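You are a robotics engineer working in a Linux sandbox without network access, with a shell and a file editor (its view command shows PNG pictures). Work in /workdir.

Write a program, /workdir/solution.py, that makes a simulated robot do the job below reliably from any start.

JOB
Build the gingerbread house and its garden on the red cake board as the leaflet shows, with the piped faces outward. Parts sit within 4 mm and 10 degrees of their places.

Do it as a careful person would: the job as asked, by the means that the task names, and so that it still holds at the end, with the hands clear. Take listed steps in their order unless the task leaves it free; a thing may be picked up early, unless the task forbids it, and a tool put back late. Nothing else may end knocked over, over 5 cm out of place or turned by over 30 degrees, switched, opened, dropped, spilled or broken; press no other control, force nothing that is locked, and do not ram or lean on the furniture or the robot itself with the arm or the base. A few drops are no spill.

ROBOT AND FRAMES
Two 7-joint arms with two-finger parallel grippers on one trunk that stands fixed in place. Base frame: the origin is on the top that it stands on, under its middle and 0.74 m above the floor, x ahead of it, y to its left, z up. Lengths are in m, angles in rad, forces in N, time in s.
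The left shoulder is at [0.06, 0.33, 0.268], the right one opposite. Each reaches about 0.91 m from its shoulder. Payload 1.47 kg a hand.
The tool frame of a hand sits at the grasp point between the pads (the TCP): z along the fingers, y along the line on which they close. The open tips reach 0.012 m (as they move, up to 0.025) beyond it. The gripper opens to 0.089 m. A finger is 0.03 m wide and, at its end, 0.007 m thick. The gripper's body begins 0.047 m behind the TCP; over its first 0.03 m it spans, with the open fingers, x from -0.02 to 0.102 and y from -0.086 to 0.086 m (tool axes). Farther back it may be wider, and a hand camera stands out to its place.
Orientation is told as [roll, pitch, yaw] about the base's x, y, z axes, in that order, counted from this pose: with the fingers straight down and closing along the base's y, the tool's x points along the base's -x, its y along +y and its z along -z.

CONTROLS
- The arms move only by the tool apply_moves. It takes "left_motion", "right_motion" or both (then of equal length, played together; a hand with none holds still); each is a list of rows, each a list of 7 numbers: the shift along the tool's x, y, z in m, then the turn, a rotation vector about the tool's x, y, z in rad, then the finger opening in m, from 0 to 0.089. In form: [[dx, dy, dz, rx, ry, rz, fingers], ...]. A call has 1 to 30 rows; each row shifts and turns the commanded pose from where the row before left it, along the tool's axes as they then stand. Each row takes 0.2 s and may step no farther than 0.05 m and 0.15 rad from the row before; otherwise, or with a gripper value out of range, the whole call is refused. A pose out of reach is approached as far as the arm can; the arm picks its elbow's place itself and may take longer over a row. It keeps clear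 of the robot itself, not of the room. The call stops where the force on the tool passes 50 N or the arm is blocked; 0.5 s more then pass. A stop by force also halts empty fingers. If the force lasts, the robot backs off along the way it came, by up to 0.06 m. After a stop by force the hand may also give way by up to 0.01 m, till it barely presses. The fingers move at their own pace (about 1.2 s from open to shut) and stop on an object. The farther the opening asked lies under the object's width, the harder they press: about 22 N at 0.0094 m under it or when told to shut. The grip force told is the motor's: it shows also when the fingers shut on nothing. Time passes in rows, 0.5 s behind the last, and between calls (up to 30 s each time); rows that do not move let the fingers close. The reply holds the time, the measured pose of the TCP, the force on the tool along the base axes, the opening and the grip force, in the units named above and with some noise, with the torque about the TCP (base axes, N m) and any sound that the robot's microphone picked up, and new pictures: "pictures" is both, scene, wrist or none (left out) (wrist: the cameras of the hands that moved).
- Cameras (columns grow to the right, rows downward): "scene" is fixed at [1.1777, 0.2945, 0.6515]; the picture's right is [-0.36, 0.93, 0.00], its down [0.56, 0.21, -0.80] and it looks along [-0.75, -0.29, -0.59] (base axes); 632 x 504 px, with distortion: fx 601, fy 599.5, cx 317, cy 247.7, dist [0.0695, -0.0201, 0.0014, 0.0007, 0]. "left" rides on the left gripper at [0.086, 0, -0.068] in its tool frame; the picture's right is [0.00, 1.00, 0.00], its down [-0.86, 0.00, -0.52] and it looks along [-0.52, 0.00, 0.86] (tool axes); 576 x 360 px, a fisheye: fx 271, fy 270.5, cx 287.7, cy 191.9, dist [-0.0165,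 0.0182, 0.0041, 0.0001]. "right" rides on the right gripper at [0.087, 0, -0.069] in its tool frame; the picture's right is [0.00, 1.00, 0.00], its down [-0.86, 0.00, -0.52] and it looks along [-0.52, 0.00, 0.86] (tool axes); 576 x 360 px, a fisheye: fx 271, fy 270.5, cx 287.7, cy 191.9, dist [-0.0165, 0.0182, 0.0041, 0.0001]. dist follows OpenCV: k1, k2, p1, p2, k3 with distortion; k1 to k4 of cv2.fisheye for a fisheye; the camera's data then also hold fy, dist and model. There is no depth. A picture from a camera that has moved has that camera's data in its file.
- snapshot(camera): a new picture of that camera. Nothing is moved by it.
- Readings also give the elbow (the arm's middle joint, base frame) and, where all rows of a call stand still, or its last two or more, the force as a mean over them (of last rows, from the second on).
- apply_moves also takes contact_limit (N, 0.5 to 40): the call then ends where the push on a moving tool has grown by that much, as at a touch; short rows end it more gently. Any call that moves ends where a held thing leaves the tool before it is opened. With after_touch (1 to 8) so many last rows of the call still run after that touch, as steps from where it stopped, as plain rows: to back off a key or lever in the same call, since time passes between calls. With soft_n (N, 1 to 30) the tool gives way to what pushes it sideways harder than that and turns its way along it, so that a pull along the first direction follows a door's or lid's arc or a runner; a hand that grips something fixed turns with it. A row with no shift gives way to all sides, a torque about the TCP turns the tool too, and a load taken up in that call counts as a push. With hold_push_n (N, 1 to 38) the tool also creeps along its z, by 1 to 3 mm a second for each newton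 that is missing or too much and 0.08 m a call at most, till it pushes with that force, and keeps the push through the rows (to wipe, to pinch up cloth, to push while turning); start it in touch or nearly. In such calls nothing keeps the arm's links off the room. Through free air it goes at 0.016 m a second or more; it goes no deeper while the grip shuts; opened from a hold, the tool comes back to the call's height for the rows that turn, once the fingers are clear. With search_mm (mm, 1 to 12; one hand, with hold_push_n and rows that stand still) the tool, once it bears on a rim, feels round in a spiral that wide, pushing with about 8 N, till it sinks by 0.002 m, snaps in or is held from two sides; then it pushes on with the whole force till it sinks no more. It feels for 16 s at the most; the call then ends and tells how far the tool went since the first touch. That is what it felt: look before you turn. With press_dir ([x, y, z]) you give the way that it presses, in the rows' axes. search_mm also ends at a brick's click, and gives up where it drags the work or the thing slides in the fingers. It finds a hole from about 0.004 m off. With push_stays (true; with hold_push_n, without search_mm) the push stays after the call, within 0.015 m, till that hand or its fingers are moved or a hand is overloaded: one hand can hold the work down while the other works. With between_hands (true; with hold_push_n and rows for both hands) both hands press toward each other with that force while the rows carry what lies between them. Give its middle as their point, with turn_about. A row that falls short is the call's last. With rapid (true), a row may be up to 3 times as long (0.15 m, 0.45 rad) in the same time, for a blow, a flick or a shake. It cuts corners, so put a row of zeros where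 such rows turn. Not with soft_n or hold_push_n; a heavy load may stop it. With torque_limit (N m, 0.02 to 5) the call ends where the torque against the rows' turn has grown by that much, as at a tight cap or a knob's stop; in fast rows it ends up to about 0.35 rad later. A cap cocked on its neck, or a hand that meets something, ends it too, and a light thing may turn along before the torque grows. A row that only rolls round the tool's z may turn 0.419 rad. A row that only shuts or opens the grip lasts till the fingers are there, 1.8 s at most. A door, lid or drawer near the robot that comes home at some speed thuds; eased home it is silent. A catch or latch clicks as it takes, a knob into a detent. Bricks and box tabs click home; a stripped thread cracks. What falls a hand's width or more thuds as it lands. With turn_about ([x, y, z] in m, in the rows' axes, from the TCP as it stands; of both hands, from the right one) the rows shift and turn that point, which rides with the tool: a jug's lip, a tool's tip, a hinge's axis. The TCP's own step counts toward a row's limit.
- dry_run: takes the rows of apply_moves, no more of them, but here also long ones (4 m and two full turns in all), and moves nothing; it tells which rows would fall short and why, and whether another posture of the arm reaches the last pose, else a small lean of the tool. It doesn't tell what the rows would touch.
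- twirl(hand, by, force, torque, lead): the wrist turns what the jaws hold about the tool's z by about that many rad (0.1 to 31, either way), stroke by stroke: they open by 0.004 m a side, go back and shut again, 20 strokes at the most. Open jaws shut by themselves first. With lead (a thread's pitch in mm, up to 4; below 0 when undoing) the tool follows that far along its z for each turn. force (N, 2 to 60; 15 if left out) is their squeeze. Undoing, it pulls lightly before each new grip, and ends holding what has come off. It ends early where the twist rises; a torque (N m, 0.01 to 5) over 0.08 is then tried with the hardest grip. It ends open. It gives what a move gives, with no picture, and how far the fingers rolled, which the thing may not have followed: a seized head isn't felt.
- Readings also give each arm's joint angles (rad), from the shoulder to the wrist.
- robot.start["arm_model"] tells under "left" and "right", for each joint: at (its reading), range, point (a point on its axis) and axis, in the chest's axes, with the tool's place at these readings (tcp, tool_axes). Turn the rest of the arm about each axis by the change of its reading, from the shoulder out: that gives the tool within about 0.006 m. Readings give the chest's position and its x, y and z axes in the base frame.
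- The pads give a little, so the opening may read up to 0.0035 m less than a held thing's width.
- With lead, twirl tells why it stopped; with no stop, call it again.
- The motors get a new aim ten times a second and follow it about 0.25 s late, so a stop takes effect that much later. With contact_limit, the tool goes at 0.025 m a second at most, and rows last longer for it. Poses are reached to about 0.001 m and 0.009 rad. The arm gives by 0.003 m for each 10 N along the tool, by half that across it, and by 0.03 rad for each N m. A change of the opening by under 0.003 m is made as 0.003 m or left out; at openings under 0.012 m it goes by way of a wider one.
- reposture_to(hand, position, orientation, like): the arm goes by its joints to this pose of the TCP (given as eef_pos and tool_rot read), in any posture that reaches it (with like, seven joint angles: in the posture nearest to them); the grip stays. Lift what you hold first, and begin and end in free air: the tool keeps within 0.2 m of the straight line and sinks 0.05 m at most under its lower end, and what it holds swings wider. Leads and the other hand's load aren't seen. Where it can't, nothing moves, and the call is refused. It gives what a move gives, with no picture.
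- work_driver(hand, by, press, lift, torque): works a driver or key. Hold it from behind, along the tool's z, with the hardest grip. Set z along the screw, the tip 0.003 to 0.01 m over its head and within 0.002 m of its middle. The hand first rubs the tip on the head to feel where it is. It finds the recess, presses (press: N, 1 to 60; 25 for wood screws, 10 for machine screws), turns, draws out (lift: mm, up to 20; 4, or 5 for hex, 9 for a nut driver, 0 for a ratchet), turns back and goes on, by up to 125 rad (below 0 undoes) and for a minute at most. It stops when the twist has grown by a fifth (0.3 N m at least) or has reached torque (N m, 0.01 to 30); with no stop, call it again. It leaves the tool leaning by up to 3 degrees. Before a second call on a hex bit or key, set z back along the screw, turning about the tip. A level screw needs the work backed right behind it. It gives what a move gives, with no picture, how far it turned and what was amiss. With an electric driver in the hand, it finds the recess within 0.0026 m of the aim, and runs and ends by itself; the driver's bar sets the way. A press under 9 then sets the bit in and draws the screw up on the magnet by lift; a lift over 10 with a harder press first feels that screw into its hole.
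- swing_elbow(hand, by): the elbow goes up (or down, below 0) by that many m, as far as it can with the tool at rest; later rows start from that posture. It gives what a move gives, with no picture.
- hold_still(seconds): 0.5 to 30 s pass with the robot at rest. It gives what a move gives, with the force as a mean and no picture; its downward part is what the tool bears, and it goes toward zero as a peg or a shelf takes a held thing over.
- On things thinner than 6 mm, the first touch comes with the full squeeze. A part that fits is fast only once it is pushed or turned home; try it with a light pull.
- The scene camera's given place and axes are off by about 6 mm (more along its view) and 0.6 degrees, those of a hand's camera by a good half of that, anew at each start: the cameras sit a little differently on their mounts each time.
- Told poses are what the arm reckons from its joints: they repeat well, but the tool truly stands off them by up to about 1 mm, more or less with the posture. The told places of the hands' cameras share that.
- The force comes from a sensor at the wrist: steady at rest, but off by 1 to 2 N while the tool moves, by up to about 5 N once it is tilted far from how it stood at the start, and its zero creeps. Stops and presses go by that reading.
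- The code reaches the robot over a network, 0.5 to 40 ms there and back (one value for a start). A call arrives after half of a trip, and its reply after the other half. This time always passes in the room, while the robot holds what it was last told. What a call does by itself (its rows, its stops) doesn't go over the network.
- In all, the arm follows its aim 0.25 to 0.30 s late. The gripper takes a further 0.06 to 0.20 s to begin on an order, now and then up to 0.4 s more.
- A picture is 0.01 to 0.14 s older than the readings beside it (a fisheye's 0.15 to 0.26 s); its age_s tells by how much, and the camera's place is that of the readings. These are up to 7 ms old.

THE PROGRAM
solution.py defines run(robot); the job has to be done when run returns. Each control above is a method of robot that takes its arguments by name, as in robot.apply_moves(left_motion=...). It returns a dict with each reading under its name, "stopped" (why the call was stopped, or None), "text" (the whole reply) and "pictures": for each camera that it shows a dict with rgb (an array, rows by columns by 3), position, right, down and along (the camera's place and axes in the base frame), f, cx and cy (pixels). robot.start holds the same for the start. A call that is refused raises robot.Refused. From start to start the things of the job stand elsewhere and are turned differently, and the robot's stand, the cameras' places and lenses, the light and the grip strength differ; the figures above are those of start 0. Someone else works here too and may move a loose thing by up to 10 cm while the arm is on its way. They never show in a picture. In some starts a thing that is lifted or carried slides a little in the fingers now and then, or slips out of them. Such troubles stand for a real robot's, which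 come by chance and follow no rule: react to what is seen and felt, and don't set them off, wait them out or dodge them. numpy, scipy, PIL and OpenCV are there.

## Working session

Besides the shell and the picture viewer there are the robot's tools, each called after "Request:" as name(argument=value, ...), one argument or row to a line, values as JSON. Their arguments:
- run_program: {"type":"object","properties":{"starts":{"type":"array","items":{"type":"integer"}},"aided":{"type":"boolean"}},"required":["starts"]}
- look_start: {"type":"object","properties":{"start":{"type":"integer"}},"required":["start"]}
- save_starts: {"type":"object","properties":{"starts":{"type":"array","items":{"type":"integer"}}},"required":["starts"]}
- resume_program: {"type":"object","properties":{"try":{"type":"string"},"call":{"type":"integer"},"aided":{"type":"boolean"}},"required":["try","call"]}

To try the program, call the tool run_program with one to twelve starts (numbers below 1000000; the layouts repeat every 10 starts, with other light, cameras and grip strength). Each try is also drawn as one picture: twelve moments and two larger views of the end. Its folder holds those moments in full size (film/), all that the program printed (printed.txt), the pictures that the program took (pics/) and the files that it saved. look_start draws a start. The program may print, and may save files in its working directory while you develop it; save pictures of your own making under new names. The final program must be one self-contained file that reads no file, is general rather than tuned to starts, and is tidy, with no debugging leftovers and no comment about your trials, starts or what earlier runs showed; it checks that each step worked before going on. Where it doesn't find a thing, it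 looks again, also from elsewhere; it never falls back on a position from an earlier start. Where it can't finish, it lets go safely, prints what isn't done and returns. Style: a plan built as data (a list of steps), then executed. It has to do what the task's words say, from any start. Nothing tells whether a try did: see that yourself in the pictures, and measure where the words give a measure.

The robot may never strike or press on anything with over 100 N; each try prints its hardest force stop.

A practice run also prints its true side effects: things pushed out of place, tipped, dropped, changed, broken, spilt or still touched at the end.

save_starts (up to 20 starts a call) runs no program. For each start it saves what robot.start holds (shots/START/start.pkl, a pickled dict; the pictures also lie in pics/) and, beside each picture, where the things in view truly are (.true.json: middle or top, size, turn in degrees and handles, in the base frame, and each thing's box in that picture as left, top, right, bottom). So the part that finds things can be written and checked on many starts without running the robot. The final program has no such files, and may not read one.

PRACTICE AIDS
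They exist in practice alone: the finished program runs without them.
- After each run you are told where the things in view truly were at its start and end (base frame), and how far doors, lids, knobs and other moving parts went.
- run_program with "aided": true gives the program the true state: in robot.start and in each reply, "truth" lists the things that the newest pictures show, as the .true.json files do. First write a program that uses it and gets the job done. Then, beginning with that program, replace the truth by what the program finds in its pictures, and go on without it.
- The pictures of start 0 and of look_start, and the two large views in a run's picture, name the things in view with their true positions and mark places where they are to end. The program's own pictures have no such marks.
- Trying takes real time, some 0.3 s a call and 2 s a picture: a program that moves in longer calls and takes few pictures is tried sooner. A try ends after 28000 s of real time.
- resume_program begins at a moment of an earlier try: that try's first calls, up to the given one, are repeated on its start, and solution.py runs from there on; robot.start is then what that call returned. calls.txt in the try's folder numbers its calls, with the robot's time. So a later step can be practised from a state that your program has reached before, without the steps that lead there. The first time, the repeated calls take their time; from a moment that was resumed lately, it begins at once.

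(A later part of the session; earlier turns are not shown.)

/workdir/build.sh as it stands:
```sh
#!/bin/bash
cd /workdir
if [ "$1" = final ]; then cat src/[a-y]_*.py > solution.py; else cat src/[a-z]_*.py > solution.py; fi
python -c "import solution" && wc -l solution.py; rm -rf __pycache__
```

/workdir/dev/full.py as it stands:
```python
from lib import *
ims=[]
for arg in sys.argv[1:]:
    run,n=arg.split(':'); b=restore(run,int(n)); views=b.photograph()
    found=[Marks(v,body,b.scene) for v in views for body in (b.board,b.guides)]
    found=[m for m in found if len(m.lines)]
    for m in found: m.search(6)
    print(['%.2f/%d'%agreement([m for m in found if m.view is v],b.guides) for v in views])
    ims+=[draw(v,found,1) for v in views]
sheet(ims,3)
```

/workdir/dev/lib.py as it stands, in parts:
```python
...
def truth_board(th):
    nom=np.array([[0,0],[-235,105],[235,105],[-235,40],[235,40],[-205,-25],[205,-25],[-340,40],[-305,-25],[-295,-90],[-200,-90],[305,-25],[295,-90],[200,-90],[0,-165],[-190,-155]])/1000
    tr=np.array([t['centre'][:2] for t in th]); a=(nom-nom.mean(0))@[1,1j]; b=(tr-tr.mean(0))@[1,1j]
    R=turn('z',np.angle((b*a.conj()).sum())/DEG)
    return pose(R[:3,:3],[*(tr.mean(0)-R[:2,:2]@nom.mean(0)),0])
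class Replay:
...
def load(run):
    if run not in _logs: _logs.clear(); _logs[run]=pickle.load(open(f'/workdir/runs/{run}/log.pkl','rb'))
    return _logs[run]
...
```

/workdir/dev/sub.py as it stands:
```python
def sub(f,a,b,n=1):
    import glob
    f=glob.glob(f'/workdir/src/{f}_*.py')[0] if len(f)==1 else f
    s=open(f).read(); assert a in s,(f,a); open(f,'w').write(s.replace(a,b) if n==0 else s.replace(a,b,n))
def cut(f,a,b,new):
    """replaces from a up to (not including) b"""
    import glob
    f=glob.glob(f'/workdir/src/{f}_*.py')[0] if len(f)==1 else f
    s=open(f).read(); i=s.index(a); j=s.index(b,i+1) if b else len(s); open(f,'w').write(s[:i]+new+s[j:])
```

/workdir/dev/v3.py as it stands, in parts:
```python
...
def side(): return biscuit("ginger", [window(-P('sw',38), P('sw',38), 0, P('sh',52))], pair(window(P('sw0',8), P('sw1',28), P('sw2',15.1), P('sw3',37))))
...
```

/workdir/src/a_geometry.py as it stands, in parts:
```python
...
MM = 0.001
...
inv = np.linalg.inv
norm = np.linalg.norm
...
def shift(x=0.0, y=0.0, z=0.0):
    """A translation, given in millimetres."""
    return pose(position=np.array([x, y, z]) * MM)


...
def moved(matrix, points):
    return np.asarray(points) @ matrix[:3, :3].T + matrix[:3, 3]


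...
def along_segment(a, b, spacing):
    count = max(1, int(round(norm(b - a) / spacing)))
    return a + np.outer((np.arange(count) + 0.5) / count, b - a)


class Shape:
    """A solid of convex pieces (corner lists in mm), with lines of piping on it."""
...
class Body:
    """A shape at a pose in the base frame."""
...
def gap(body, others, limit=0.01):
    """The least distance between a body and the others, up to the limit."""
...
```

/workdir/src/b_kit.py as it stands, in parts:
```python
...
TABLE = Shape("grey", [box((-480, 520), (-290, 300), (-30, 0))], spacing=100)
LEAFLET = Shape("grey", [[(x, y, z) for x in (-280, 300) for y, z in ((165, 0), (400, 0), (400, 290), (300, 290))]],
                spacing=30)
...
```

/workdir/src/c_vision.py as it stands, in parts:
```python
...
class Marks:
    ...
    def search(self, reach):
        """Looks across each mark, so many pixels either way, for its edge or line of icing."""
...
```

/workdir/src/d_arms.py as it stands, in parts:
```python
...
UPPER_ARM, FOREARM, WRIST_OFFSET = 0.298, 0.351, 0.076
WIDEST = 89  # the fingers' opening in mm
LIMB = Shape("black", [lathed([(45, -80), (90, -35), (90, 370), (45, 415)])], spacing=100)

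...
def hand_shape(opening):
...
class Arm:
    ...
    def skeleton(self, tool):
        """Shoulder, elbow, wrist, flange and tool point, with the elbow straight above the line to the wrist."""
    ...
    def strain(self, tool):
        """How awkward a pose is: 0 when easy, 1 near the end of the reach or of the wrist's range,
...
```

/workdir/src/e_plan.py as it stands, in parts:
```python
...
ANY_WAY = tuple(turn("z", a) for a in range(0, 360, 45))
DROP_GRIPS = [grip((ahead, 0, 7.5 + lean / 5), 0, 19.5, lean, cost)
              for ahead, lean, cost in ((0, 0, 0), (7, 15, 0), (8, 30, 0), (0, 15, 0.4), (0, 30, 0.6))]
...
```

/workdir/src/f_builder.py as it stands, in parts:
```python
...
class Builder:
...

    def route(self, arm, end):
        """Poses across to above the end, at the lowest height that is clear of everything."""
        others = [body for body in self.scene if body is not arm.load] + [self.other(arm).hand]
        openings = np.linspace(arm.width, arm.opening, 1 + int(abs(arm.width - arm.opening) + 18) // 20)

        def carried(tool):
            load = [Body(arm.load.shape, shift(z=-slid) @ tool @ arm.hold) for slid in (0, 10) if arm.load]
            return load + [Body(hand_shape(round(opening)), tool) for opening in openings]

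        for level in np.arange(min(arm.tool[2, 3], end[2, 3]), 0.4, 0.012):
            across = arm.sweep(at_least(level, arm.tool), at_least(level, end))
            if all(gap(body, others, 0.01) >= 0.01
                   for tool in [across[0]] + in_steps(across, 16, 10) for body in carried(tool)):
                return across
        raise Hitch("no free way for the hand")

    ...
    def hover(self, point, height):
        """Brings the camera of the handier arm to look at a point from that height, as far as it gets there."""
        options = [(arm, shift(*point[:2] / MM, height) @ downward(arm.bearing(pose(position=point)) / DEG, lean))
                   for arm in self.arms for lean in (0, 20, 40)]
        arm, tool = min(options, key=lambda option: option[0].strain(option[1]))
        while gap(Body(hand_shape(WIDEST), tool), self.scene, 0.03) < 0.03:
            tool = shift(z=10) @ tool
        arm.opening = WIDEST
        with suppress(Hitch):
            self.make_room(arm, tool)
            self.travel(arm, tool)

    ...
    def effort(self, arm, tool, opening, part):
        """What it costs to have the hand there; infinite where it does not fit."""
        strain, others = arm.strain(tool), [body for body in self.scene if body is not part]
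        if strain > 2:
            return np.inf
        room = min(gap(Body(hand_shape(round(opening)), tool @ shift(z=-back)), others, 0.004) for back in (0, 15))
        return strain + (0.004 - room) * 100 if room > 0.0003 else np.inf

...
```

```bash
cd /workdir/dev; grep -n leant ../runs/020_start37/log.txt | cut -c1-200; grep -h leant ../runs/01*/log.txt | cut -c1-190 | awk 'NR%2==1' | head -12; python3 - <<'E'
from lib import *
s,log=load('020_start37')
for n in (351,354): print(log[n-1][2]['text'][:260].replace('\n',' | ')); print([l for l in log[n-1][2]['text'].split('\n') if 'leant' in l])
E
python3 full.py 020_start37:352
```

```text
344:[351  407.9]       apply l 25  [295.7 -88.8 133.6] q [-0.   0.7  0.4  1.4 -0.3  1.1 -2. ] F [ 0.3 -0.3  0.3] w 19.9 0.0  {'the left upper arm leant on something, up to 4 N': ''}
347:[354  412.7]       apply l 1  [296.2 -88.3 102.5] q [ 0.   0.7  0.4  1.4 -0.3  1.  -1.9] F [ 0.7 -0.3  0. ] w 14.0 0.0  {'the left upper arm leant on something, up to 4 N': ''}
[ 29   80.7]       apply r 18  [-235.2  105.6  141.8] q [ 0.6 -0.7  0.7  2.8  0.5  1.   0.1] F [0.5 0.4 0.2] w 22.4 0.1  {'the right upper arm leant on something, up to 21 N': ''}
[ 34   89.7]       apply r 17  [-238.3  105.   141.8] q [ 0.7 -0.6  0.6  2.8  0.4  1.   0.2] F [-0.2  0.3 -0.7] w 6.0 26.9 stopped in row 4 (right hand): the arm was blocked (upper arm on so
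[ 71  143.1]       apply l 8 c3 [199.4 -90.5  82.3] q [-0.3  0.8  0.8  1.5 -0.6  1.1 -1.7] F [ 0.4 -0.3  0.1] w 23.2 0.0  {'the left upper arm leant on something, up to 4 N': ''}
[ 74  148.6]       apply l 3  [199.6 -90.2  47.3] q [-0.3  0.9  0.7  1.5 -0.7  1.  -1.7] F [ 0.6 -0.1  0.1] w 6.4 17.2  {'the left upper arm leant on something, up to 6 N': ''}
[ 76  152.1]       apply l 3  [199.4 -90.3  47.4] q [-0.3  0.9  0.7  1.5 -0.7  1.  -1.7] F [ 0.3 -0.6 -0.1] w 6.9 2.6  {'the left upper arm leant on something, up to 5 N': ''}
[ 78  155.3]       apply l 3  [199.4 -90.3  47.4] q [-0.3  0.9  0.7  1.5 -0.7  1.  -1.7] F [ 0.2 -0.1 -0.3] w 6.4 6.6  {'the left upper arm leant on something, up to 4 N': ''}
[ 80  158.2]       apply l 3  [199.5 -90.2  47.4] q [-0.3  0.9  0.7  1.5 -0.7  1.  -1.7] F [ 0.2 -0.1 -0.2] w 6.4 7.8  {'the left upper arm leant on something, up to 4 N': ''}
[ 53  114.1]       apply l 25  [200.4 -89.9 118.4] q [-0.3  0.8  0.8  1.5 -0.6  1.1 -1.8] F [-0.2  0.6  0.1] w 22.8 0.0  {'the left upper arm leant on something, up to 5 N': ''}
[ 56  119.6]       apply l 9 c3 [200.8 -89.2  46.2] q [-0.2  0.9  0.7  1.5 -0.7  1.  -1.7] F [-0.5  0.3 -0.1] w 22.8 0.1  {'the left upper arm leant on something, up to 6 N': ''}
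[114  241.8]       apply l 27  [-341.6   24.4   68.5] q [ 0.4  1.   1.2  1.7 -0.9  1.2  1.2] F [-0.4 -0.6  1.4] w 29.6 15.8 stopped in row 2 (left hand): the arm was blocked (upper arm on so
time_s: 407.9 | left_eef_pos: [0.6687, 0.1598, 0.1336] | left_tool_rot: [0.0, 0.0, 0.749] | left_contact_force: [0.4, 0.0, 0.3] | left_wrist_torque: [0.0, 0.05, 0.0] | left_width: 0.0199 | left_grip_force: 0.0 | left_joint angles: [-0.003, 0.674, 0.382, 1.41, -0.264, 1.108,
['the left upper arm leant on something, up to 4 N']
time_s: 412.7 | left_eef_pos: [0.6686, 0.1606, 0.1025] | left_tool_rot: [0.002, 0.002, 0.766] | left_contact_force: [0.7, 0.3, 0.0] | left_mean force: [0.62, 0.1, 0.11] | left_wrist_torque: [-0.04, 0.1, -0.01] | left_width: 0.014 | left_grip_force: 0.0 | left_joint angles: [0
['the left upper arm leant on something, up to 4 N']
['0.00/0', '0.86/597', '0.93/870']
```

View /workdir/v/a.png

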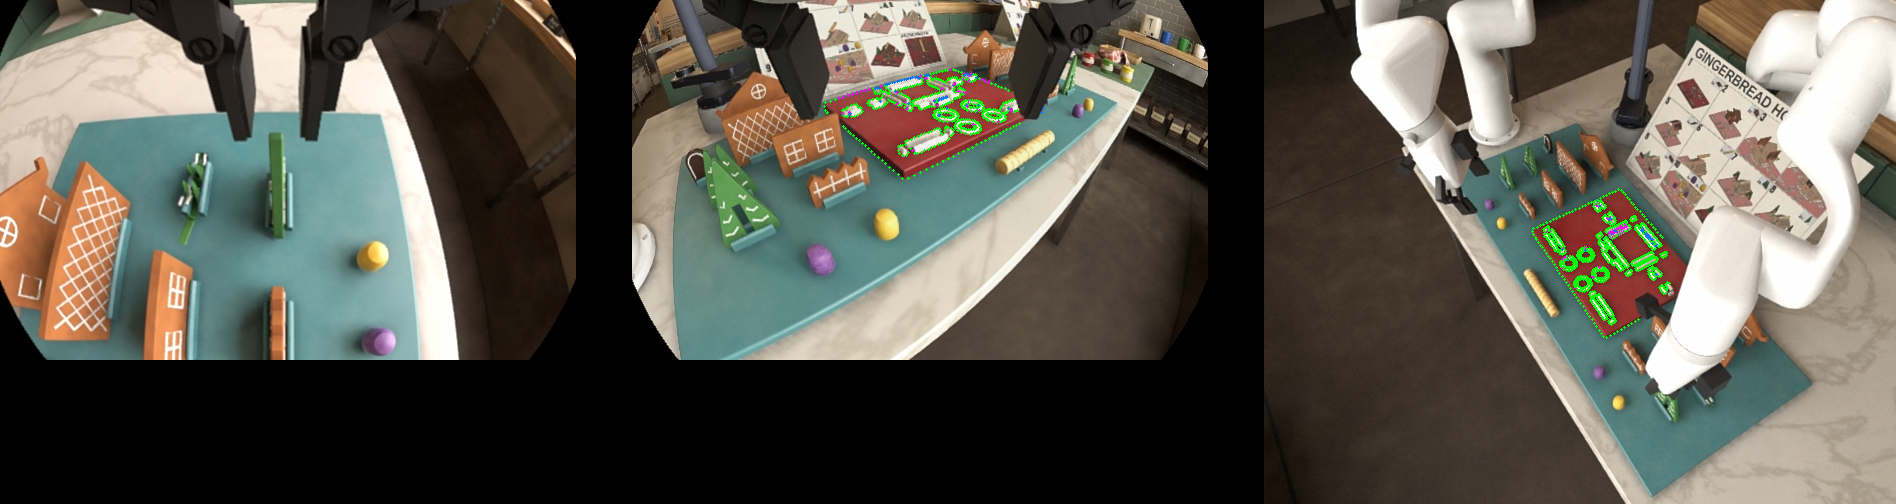

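```bash
cd /workdir/dev; python3 - <<'E'
import re,glob,numpy as np
import cv2
P=[]
for f in sorted(glob.glob('../runs/0*/log.txt')):
    run=f.split('/')[-2]
    for l in open(f):
        m=re.search(r'\] +\w+ l .* q \[([^]]*)\]',l)
        if m:
            q=np.array(m[1].split(),float); P.append((*q[:4],'leant' in l,int(run.split('start')[1])%10,int(run[:3])))
P=np.array(P)
from collections import Counter
C=Counter((p[0],p[1],p[2],int(p[5]),int(p[4])) for p in P if p[0]<=0.05 and p[1]>=.5)
for k in sorted(C): print(*k,C[k],end=' | ')
E
```

```text
-0.6 0.5 0.6 0 0 1 | -0.6 0.5 0.7 0 0 3 | -0.6 0.5 0.8 0 0 1 | -0.6 0.5 0.8 5 0 3 | -0.6 0.6 0.8 5 0 1 | -0.5 0.5 0.6 0 0 16 | -0.5 0.5 0.6 4 0 15 | -0.5 0.5 0.7 0 0 19 | -0.5 0.5 0.7 4 0 17 | -0.5 0.6 0.8 0 0 1 | -0.4 0.5 0.4 0 0 8 | -0.4 0.5 0.4 4 0 11 | -0.4 0.5 0.4 5 0 1 | -0.4 0.5 0.5 0 0 1 | -0.4 0.5 0.6 0 0 6 | -0.4 0.5 0.6 4 0 4 | -0.4 0.5 0.6 5 0 21 | -0.4 0.6 0.5 0 0 1 | -0.4 0.6 0.7 0 0 1 | -0.4 0.6 0.7 5 0 3 | -0.4 0.6 0.8 0 0 1 | -0.4 0.7 0.7 0 0 18 | -0.3 0.5 0.2 0 0 4 | -0.3 0.5 0.3 0 0 11 | -0.3 0.5 0.3 4 0 20 | -0.3 0.5 0.3 5 0 15 | -0.3 0.5 0.3 6 0 3 | -0.3 0.5 0.4 4 0 3 | -0.3 0.5 0.4 5 0 2 | -0.3 0.5 0.4 6 0 8 | -0.3 0.5 0.5 1 0 1 | -0.3 0.5 0.5 5 0 3 | -0.3 0.5 0.5 6 0 1 | -0.3 0.5 0.6 0 0 1 | -0.3 0.5 0.7 2 0 2 | -0.3 0.6 0.5 0 0 3 | -0.3 0.6 0.5 4 0 2 | -0.3 0.6 0.6 0 0 1 | -0.3 0.6 0.6 2 0 253 | -0.3 0.6 0.6 3 0 2 | -0.3 0.6 0.6 7 0 1 | -0.3 0.7 0.6 3 0 2 | -0.3 0.7 0.7 5 0 272 | -0.3 0.8 0.8 0 1 3 | -0.3 0.8 0.8 5 0 1 | -0.3 0.8 0.8 5 1 1 | -0.3 0.9 0.7 0 0 10 | -0.3 0.9 0.7 0 1 8 | -0.2 0.5 0.1 0 0 19 | -0.2 0.5 0.1 4 0 2 | -0.2 0.5 0.2 0 0 25 | -0.2 0.5 0.2 4 0 32 | -0.2 0.5 0.2 5 0 12 | -0.2 0.5 0.2 6 0 2 | -0.2 0.5 0.3 5 0 4 | -0.2 0.5 0.3 6 0 1 | -0.2 0.5 0.4 0 0 7 | -0.2 0.5 0.4 4 0 2 | -0.2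 0.5 0.4 7 0 2 | -0.2 0.5 0.5 0 0 7 | -0.2 0.5 0.5 4 0 4 | -0.2 0.5 0.5 5 0 4 | -0.2 0.5 0.5 7 0 4 | -0.2 0.5 0.6 5 0 1 | -0.2 0.5 0.6 7 0 253 | -0.2 0.6 0.4 0 0 148 | -0.2 0.6 0.4 4 0 4 | -0.2 0.6 0.4 5 0 2 | -0.2 0.6 0.4 7 0 27 | -0.2 0.6 0.5 0 0 1 | -0.2 0.6 0.5 4 0 30 | -0.2 0.6 0.5 5 0 259 | -0.2 0.6 0.6 5 0 1 | -0.2 0.7 0.3 0 0 4 | -0.2 0.7 0.4 0 0 1 | -0.2 0.7 0.4 5 0 4 | -0.2 0.7 0.5 3 0 6 | -0.2 0.8 0.5 0 0 1 | -0.2 0.8 0.8 5 1 1 | -0.2 0.9 0.5 0 0 20 | -0.2 0.9 0.7 5 0 16 | -0.2 0.9 0.7 5 1 2 | -0.1 0.5 -0.0 0 0 8 | -0.1 0.5 0.0 4 0 7 | -0.1 0.5 0.0 5 0 7 | -0.1 0.5 0.1 0 0 2 | -0.1 0.5 0.1 4 0 16 | -0.1 0.5 0.1 5 0 4 | -0.1 0.5 0.1 6 0 13 | -0.1 0.5 0.2 5 0 1 | -0.1 0.5 0.2 6 0 9 | -0.1 0.5 0.3 8 0 7 | -0.1 0.5 0.4 1 0 2 | -0.1 0.5 0.4 2 0 4 | -0.1 0.5 0.4 3 0 3 | -0.1 0.5 0.4 5 0 6 | -0.1 0.5 0.4 6 0 4 | -0.1 0.5 0.4 7 0 2 | -0.1 0.5 0.4 8 0 1 | -0.1 0.5 0.5 3 0 1 | -0.1 0.6 0.3 1 0 4 | -0.1 0.6 0.3 3 0 2 | -0.1 0.6 0.3 5 0 3 | -0.1 0.6 0.4 0 0 133 | -0.1 0.6 0.4 3 0 3 | -0.1 0.6 0.4 5 0 3 | -0.1 0.6 0.4 6 0 8 | -0.1 0.6 0.4 7 0 284 | -0.1 0.7 0.2 0 0 659 | -0.1 0.7 0.2 4 0 275 | -0.1 0.7 0.2 5 0 1 | -0.1 0.7 0.3 0 0 1 | -0.1 0.7 0.3 3 0 274 | -0.1 0.7 0.4 0 0 1 | -0.1 0.7 0.4 3 0 11 | -0.1 0.8 0.3 0 0 3 | -0.1 0.8 0.5 5 0 1 | -0.1 0.9 0.5 5 0 20 | 0.0 0.5 -0.2 4 0 4 | -0.0 0.5 -0.1 0 0 20 | 0.0 0.5 -0.1 4 0 8 | 0.0 0.5 -0.1 5 0 13 | 0.0 0.5 -0.1 6 0 1 | -0.0 0.5 -0.0 4 0 5 | -0.0 0.5 0.0 5 0 27 | -0.0 0.5 0.0 6 0 17 | -0.0 0.5 0.1 4 0 3 | -0.0 0.5 0.1 5 0 1 | -0.0 0.5 0.1 6 0 7 | 0.0 0.5 0.2 0 0 1 | -0.0 0.5 0.2 2 0 2 | 0.0 0.5 0.2 3 0 1 | 0.0 0.5 0.2 5 0 4 | -0.0 0.5 0.2 8 0 6 | -0.0 0.5 0.2 9 0 2 | 0.0 0.5 0.3 1 0 14 | 0.0 0.5 0.3 2 0 7 | 0.0 0.5 0.3 3 0 16 | 0.0 0.5 0.3 5 0 6 | -0.0 0.5 0.3 6 0 15 | -0.0 0.5 0.3 8 0 4 | 0.0 0.5 0.3 9 0 16 | 0.0 0.5 0.4 0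 0 1 | -0.0 0.5 0.4 1 0 11 | -0.0 0.5 0.4 3 0 3 | 0.0 0.5 0.4 7 0 6 | 0.0 0.5 0.5 5 0 1 | 0.0 0.5 0.6 0 0 3 | 0.0 0.5 0.6 5 0 3 | -0.0 0.6 0.1 4 0 2 | 0.0 0.6 0.1 8 0 14 | 0.0 0.6 0.2 1 0 2 | -0.0 0.6 0.2 2 0 14 | 0.0 0.6 0.2 3 0 5 | -0.0 0.6 0.2 8 0 4 | 0.0 0.6 0.2 9 0 4 | 0.0 0.6 0.3 5 0 2 | -0.0 0.6 0.3 6 0 15 | 0.0 0.6 0.4 0 0 5 | -0.0 0.6 0.4 2 0 20 | 0.0 0.6 0.5 5 0 2 | 0.0 0.7 0.1 0 0 53 | 0.0 0.7 0.1 4 0 41 | -0.0 0.7 0.2 5 0 6 | -0.0 0.7 0.3 0 0 2 | 0.0 0.7 0.3 7 0 20 | -0.0 0.7 0.4 0 0 6 | -0.0 0.7 0.4 3 0 16 | 0.0 0.7 0.4 4 0 2 | -0.0 0.7 0.4 5 0 2 | 0.0 0.7 0.4 6 0 2 | 0.0 0.7 0.4 7 0 298 | -0.0 0.7 0.4 7 1 2 | 0.0 0.8 0.3 0 0 10 | 0.0 0.8 0.3 4 0 4 | -0.0 0.8 0.4 0 0 4 | -0.0 0.8 0.4 5 0 4 | 0.0 0.8 0.4 6 0 12 | 0.0 0.8 0.6 7 0 1 | 
```

```bash
cd /workdir/dev; cat > ed.py <<'E'
from sub import *
sub('b','''LEAFLET = Shape("grey", [[(x, y, z) for x in (-280, 300) for y, z in ((165, 0), (400, 0), (400, 290), (300, 290))]],''',
'''LEAFLET_TOP = (300, 290)  # y and z of its upper edge
LEAFLET = Shape("grey", [[(x, y, z) for x in (-280, 300) for y, z in ((165, 0), (400, 0), (400, 290), LEAFLET_TOP)]],''')
sub('f','''    def route(self, arm, end):''','''    def strain(self, arm, tool):
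        """The arm's own strain, and more as its upper arm sinks toward the leaflet's upper edge."""
        upper_arm = moved(inv(self.tray.pose), along_segment(*arm.skeleton(tool)[:2], 0.01)) / MM
        clearance = norm(upper_arm[:, 1:] - LEAFLET_TOP, axis=1).min() - ARM_RADIUS
        return arm.strain(tool) + (max(0, 16 - clearance) / 8) ** 2

    def route(self, arm, end):''')
sub('f','option[0].strain(option[1])','self.strain(*option)')
sub('f','strain, others = arm.strain(tool)','strain, others = self.strain(arm, tool)')
sub('d','''WIDEST = 89  # the fingers' opening in mm
''','''ARM_RADIUS = 56  # mm
WIDEST = 89  # the fingers' opening in mm
''')
E
python3 ed.py; cat > reach.py <<'E'
from lib import *
for k in map(int,sys.argv[1:]):
    B=truth_board(json.load(open(f'/workdir/shots/{k}/pics/000_scene.true.json'))['things'])
    st=pickle.load(open(f'/workdir/shots/{k}/start.pkl','rb')); b=Builder(Replay(st,st))
    for x in b.scene: x.pose=B@x.pose
    print('layout',k)
    for y in(-125,-155,-180,-220):
        s='%4d '%y
        for x in (60,100,130,160,190,220,250,300,350):
            P=B@shift(x,y,10*(y>-186))
            for arm in b.arms:
                c,g,t=min(((b.strain(arm,P@sy@g.tool)+g.cost,i,P@sy@g.tool) for i,g in enumerate(DROP_GRIPS) for sy in ANY_WAY),key=lambda a:a[0])
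                ua=moved(inv(B), along_segment(*arm.skeleton(t)[:2], 0.01)) / MM
                st_=b.strain(arm,t)
                s+=('%s%d %.1f'%(arm.side[0],g,min(9.9,st_))+('(%2.0f)'%(norm(ua[:,1:]-LEAFLET_TOP,axis=1).min()-56) if arm.side=='left' else '') ) if st_<2 or arm.side=='left' else '      '
            s+='|'
        print(s)
E
python3 reach.py 0 4 5 1 7
```

```text
layout 0
-125 l0 0.0(29)r0 0.1|l0 0.0(26)r1 0.0|l0 0.0(22)r2 0.0|l0 0.0(18)r2 0.0|l1 0.0(19)r2 0.3|l1 0.0(27)r2 0.9|l1 0.0(22)r2 1.9|l2 0.0(25)      |l2 0.0(15)      |
-155 l0 0.0(17)r1 0.0|l1 0.0(17)r1 0.0|l1 0.0(28)r2 0.0|l1 0.0(25)r2 0.0|l1 0.0(20)r2 0.4|l1 0.0(15)r2 1.0|l2 0.0(23)      |l2 0.1(13)      |l4 1.5( 6)      |
-180 l1 0.0(17)r1 0.0|l1 0.0(22)r1 0.0|l1 0.0(19)r2 0.0|l1 0.0(15)r2 0.1|l2 0.0(22)r2 0.5|l2 0.0(18)r2 1.2|l2 0.1(13)      |l4 1.4( 6)      |l4 7.6(-6)      |
-220 l2 0.0(17)r1 0.0|l2 0.0(15)r1 0.1|l2 0.3(12)r2 0.0|l2 0.9( 8)r2 0.2|l4 1.2( 7)r2 0.7|l4 3.1( 2)r2 1.5|l4 6.7(-5)      |l4 9.9(-16)      |l2 9.9(-26)      |
layout 4
-125 l0 0.0(33)r0 0.1|l0 0.0(29)r1 0.0|l0 0.0(25)r2 0.0|l0 0.1(20)r2 0.0|l1 0.0(36)r2 0.3|l1 0.0(31)r2 0.9|l1 0.0(26)r2 1.8|l2 0.0(29)      |l2 0.0(19)      |
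-155 l0 0.0(20)r1 0.0|l0 0.1(15)r1 0.0|l1 0.0(32)r2 0.0|l1 0.0(28)r2 0.0|l1 0.0(22)r2 0.4|l1 0.0(18)r2 1.0|l2 0.0(27)      |l2 0.0(16)      |l4 0.8( 9)      |
-180 l1 0.0(29)r1 0.0|l1 0.0(25)r1 0.0|l1 0.0(22)r2 0.0|l1 0.0(17)r2 0.1|l2 0.0(26)r2 0.5|l2 0.0(22)r2 1.2|l2 0.0(16)      |l4 0.8( 9)      |l4 6.6(-4)      |
-220 l2 0.0(21)r1 0.0|l2 0.0(18)r1 0.1|l2 0.0(15)r2 0.0|l2 0.4(11)r2 0.2|l4 0.6(10)r2 0.7|l4 2.3( 4)r2 1.6|l4 6.0(-3)      |l4 9.9(-16)      |l2 9.9(-25)      |
layout 5
-125 l0 0.0(32)r0 0.0|l0 0.0(29)r1 0.0|l0 0.0(25)r1 0.0|l0 0.0(21)r2 0.0|l0 0.1(16)r2 0.0|l1 0.0(31)r2 0.3|l1 0.0(26)r2 0.9|l1 0.1(16)      |l2 0.0(19)      |
-155 l0 0.0(20)r0 0.0|l0 0.0(16)r1 0.0|l1 0.0(31)r1 0.0|l1 0.0(28)r2 0.0|l1 0.0(24)r2 0.0|l1 0.0(18)r2 0.4|l2 0.0(27)r2 1.1|l2 0.0(17)      |l4 0.5(11)      |
-180 l1 0.0(20)r0 0.0|l1 0.0(25)r1 0.0|l1 0.0(22)r1 0.0|l1 0.0(16)r2 0.0|l2 0.0(26)r2 0.1|l2 0.0(22)r2 0.5|l2 0.0(17)r2 1.2|l4 0.5(10)      |l4 4.8(-1)      |
-220 l2 0.0(20)r0 0.1|l2 0.0(17)r1 0.0|l2 0.0(14)r1 0.1|l2 0.4(11)r2 0.0|l4 0.5(10)r2 0.2|l4 1.7( 5)r2 0.7|l4 4.6(-1)r2 1.6|l4 9.9(-13)      |l2 9.9(-26)      |
layout 1
-125 l0 0.0(39)r0 0.0|l0 0.0(36)r0 0.0|l0 0.0(33)r0 0.1|l0 0.0(30)r1 0.0|l0 0.0(26)r1 0.1|l0 0.1(21)r2 0.0|l1 0.0(38)r2 0.1|l1 0.0(28)r2 1.1|l1 0.1(17)      |
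-155 l0 0.0(25)r0 0.0|l0 0.0(22)r0 0.0|l0 0.1(19)r0 0.1|l1 0.0(37)r1 0.0|l1 0.0(34)r1 0.1|l1 0.0(30)r2 0.0|l1 0.0(23)r2 0.2|l2 0.0(30)r2 1.3|l2 0.0(19)      |
-180 l1 0.0(27)r0 0.0|l1 0.0(32)r0 0.0|l1 0.0(29)r1 0.0|l1 0.0(26)r1 0.0|l1 0.0(22)r2 0.0|l1 0.1(16)r2 0.0|l2 0.0(27)r2 0.3|l2 0.0(17)r2 1.4|l4 0.4(11)      |
-220 l1 0.1(14)r0 0.0|l2 0.0(23)r0 0.0|l2 0.0(21)r1 0.0|l2 0.0(19)r1 0.0|l2 0.0(15)r2 0.0|l2 0.4(11)r2 0.1|l4 0.6(10)r2 0.5|l4 5.0(-1)r2 1.8|l4 9.9(-15)      |
layout 7
-125 l0 0.0(35)r0 0.0|l0 0.0(33)r0 0.0|l0 0.0(31)r0 0.0|l0 0.0(29)r0 0.1|l0 0.0(26)r1 0.0|l0 0.0(22)r1 0.1|l0 0.0(18)r2 0.0|l1 0.0(29)r2 0.5|l1 0.0(20)r2 1.9|
-155 l0 0.0(24)r0 0.0|l0 0.0(22)r0 0.0|l0 0.0(19)r0 0.0|l0 0.0(17)r1 0.0|l1 0.0(17)r1 0.0|l1 0.0(29)r2 0.0|l1 0.0(25)r2 0.0|l1 0.0(16)r2 0.6|l2 0.0(21)      |
-180 l0 0.1(13)r0 0.0|l1 0.0(23)r0 0.0|l1 0.0(20)r0 0.0|l1 0.0(25)r1 0.0|l1 0.0(22)r1 0.0|l1 0.0(19)r2 0.0|l1 0.0(15)r2 0.0|l2 0.0(20)r2 0.7|l2 0.5(11)      |
-220 l1 0.1(14)r0 0.0|l2 0.0(21)r0 0.0|l2 0.0(19)r0 0.0|l2 0.0(18)r1 0.0|l2 0.0(15)r1 0.0|l2 0.2(12)r2 0.0|l2 0.9( 8)r2 0.1|l4 2.5( 4)r2 0.9|l4 8.7(-7)      |
```

```bash
cd /workdir/dev; cat > ed.py <<'E'
from sub import *
sub('f','''        while gap(Body(hand_shape(WIDEST), tool), self.scene, 0.03) < 0.03:''','''        if self.strain(arm, tool) > 2:
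            return
        while gap(Body(hand_shape(WIDEST), tool), self.scene, 0.03) < 0.03:''')
E
python3 ed.py; cd ..; ./build.sh; cd dev; for k in 0 4 5 1 7 6; do python3 fake.py $k | head -3 | tr '\n' ' '; grep -A40 "drop" /tmp/log.txt | grep "  move" | sed 's/.*move//; s/  */ /g' | cut -d']' -f1 | tr '\n' ';'; echo; done
```

```text
1502 solution.py
The house and its garden are built. real 30 cpu 25  right [ 0. -0. 32.5 127.3 -127.3 -0. ; right [ -4.5 0. 35.1 173.9 0. 46.6; right [ 0. -0. 32.5 127.3 -127.3 -0. ; left [ -3.2 3.2 35.1 151.2 -62.6 40.5;
The house and its garden are built. real 25 cpu 23  right [ 0. -0. 32.5 127.3 -127.3 -0. ; right [ -4.5 0. 35.1 173.9 0. 46.6; right [ 0. -0. 32.5 127.3 -127.3 -0. ; left [ -3.2 3.2 35.1 151.2 -62.6 40.5;
The house and its garden are built. real 26 cpu 24  right [ 0. -0. 32.5 127.3 -127.3 -0. ; right [ -4.5 0. 35.1 173.9 0. 46.6; right [ 0. -0. 32.5 127.3 -127.3 -0. ; left [ 0.4 -0.4 34.6 159.8 -66.2 21. ;
The house and its garden are built. real 29 cpu 25  right [ 0. -0. 32.5 127.3 -127.3 -0. ; right [ 0.5 0. 34.6 178.5 0. 23.5; right [ 0. -0. 32.5 127.3 -127.3 -0. ; left [ 0.4 -0.4 34.6 159.8 -66.2 21. ;
The house and its garden are built. real 30 cpu 26  right [ 0. -0. 32.5 127.3 -127.3 -0. ; left [ 0. -0. 32.5 127.3 -127.3 -0. ; right [ 0. -0. 32.5 127.3 -127.3 -0. ; left [ 0.4 -0.4 34.6 159.8 -66.2 21. ;
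The house and its garden are built. real 20 cpu 21  right [ 0. -0. 32.5 127.3 -127.3 -0. ; right [ -4.5 0. 35.1 173.9 0. 46.6; right [ 0. -0. 32.5 68.9 -166.3 -0. ; left [ 0.4 -0.4 34.6 159.8 -66.2 21. ;
```

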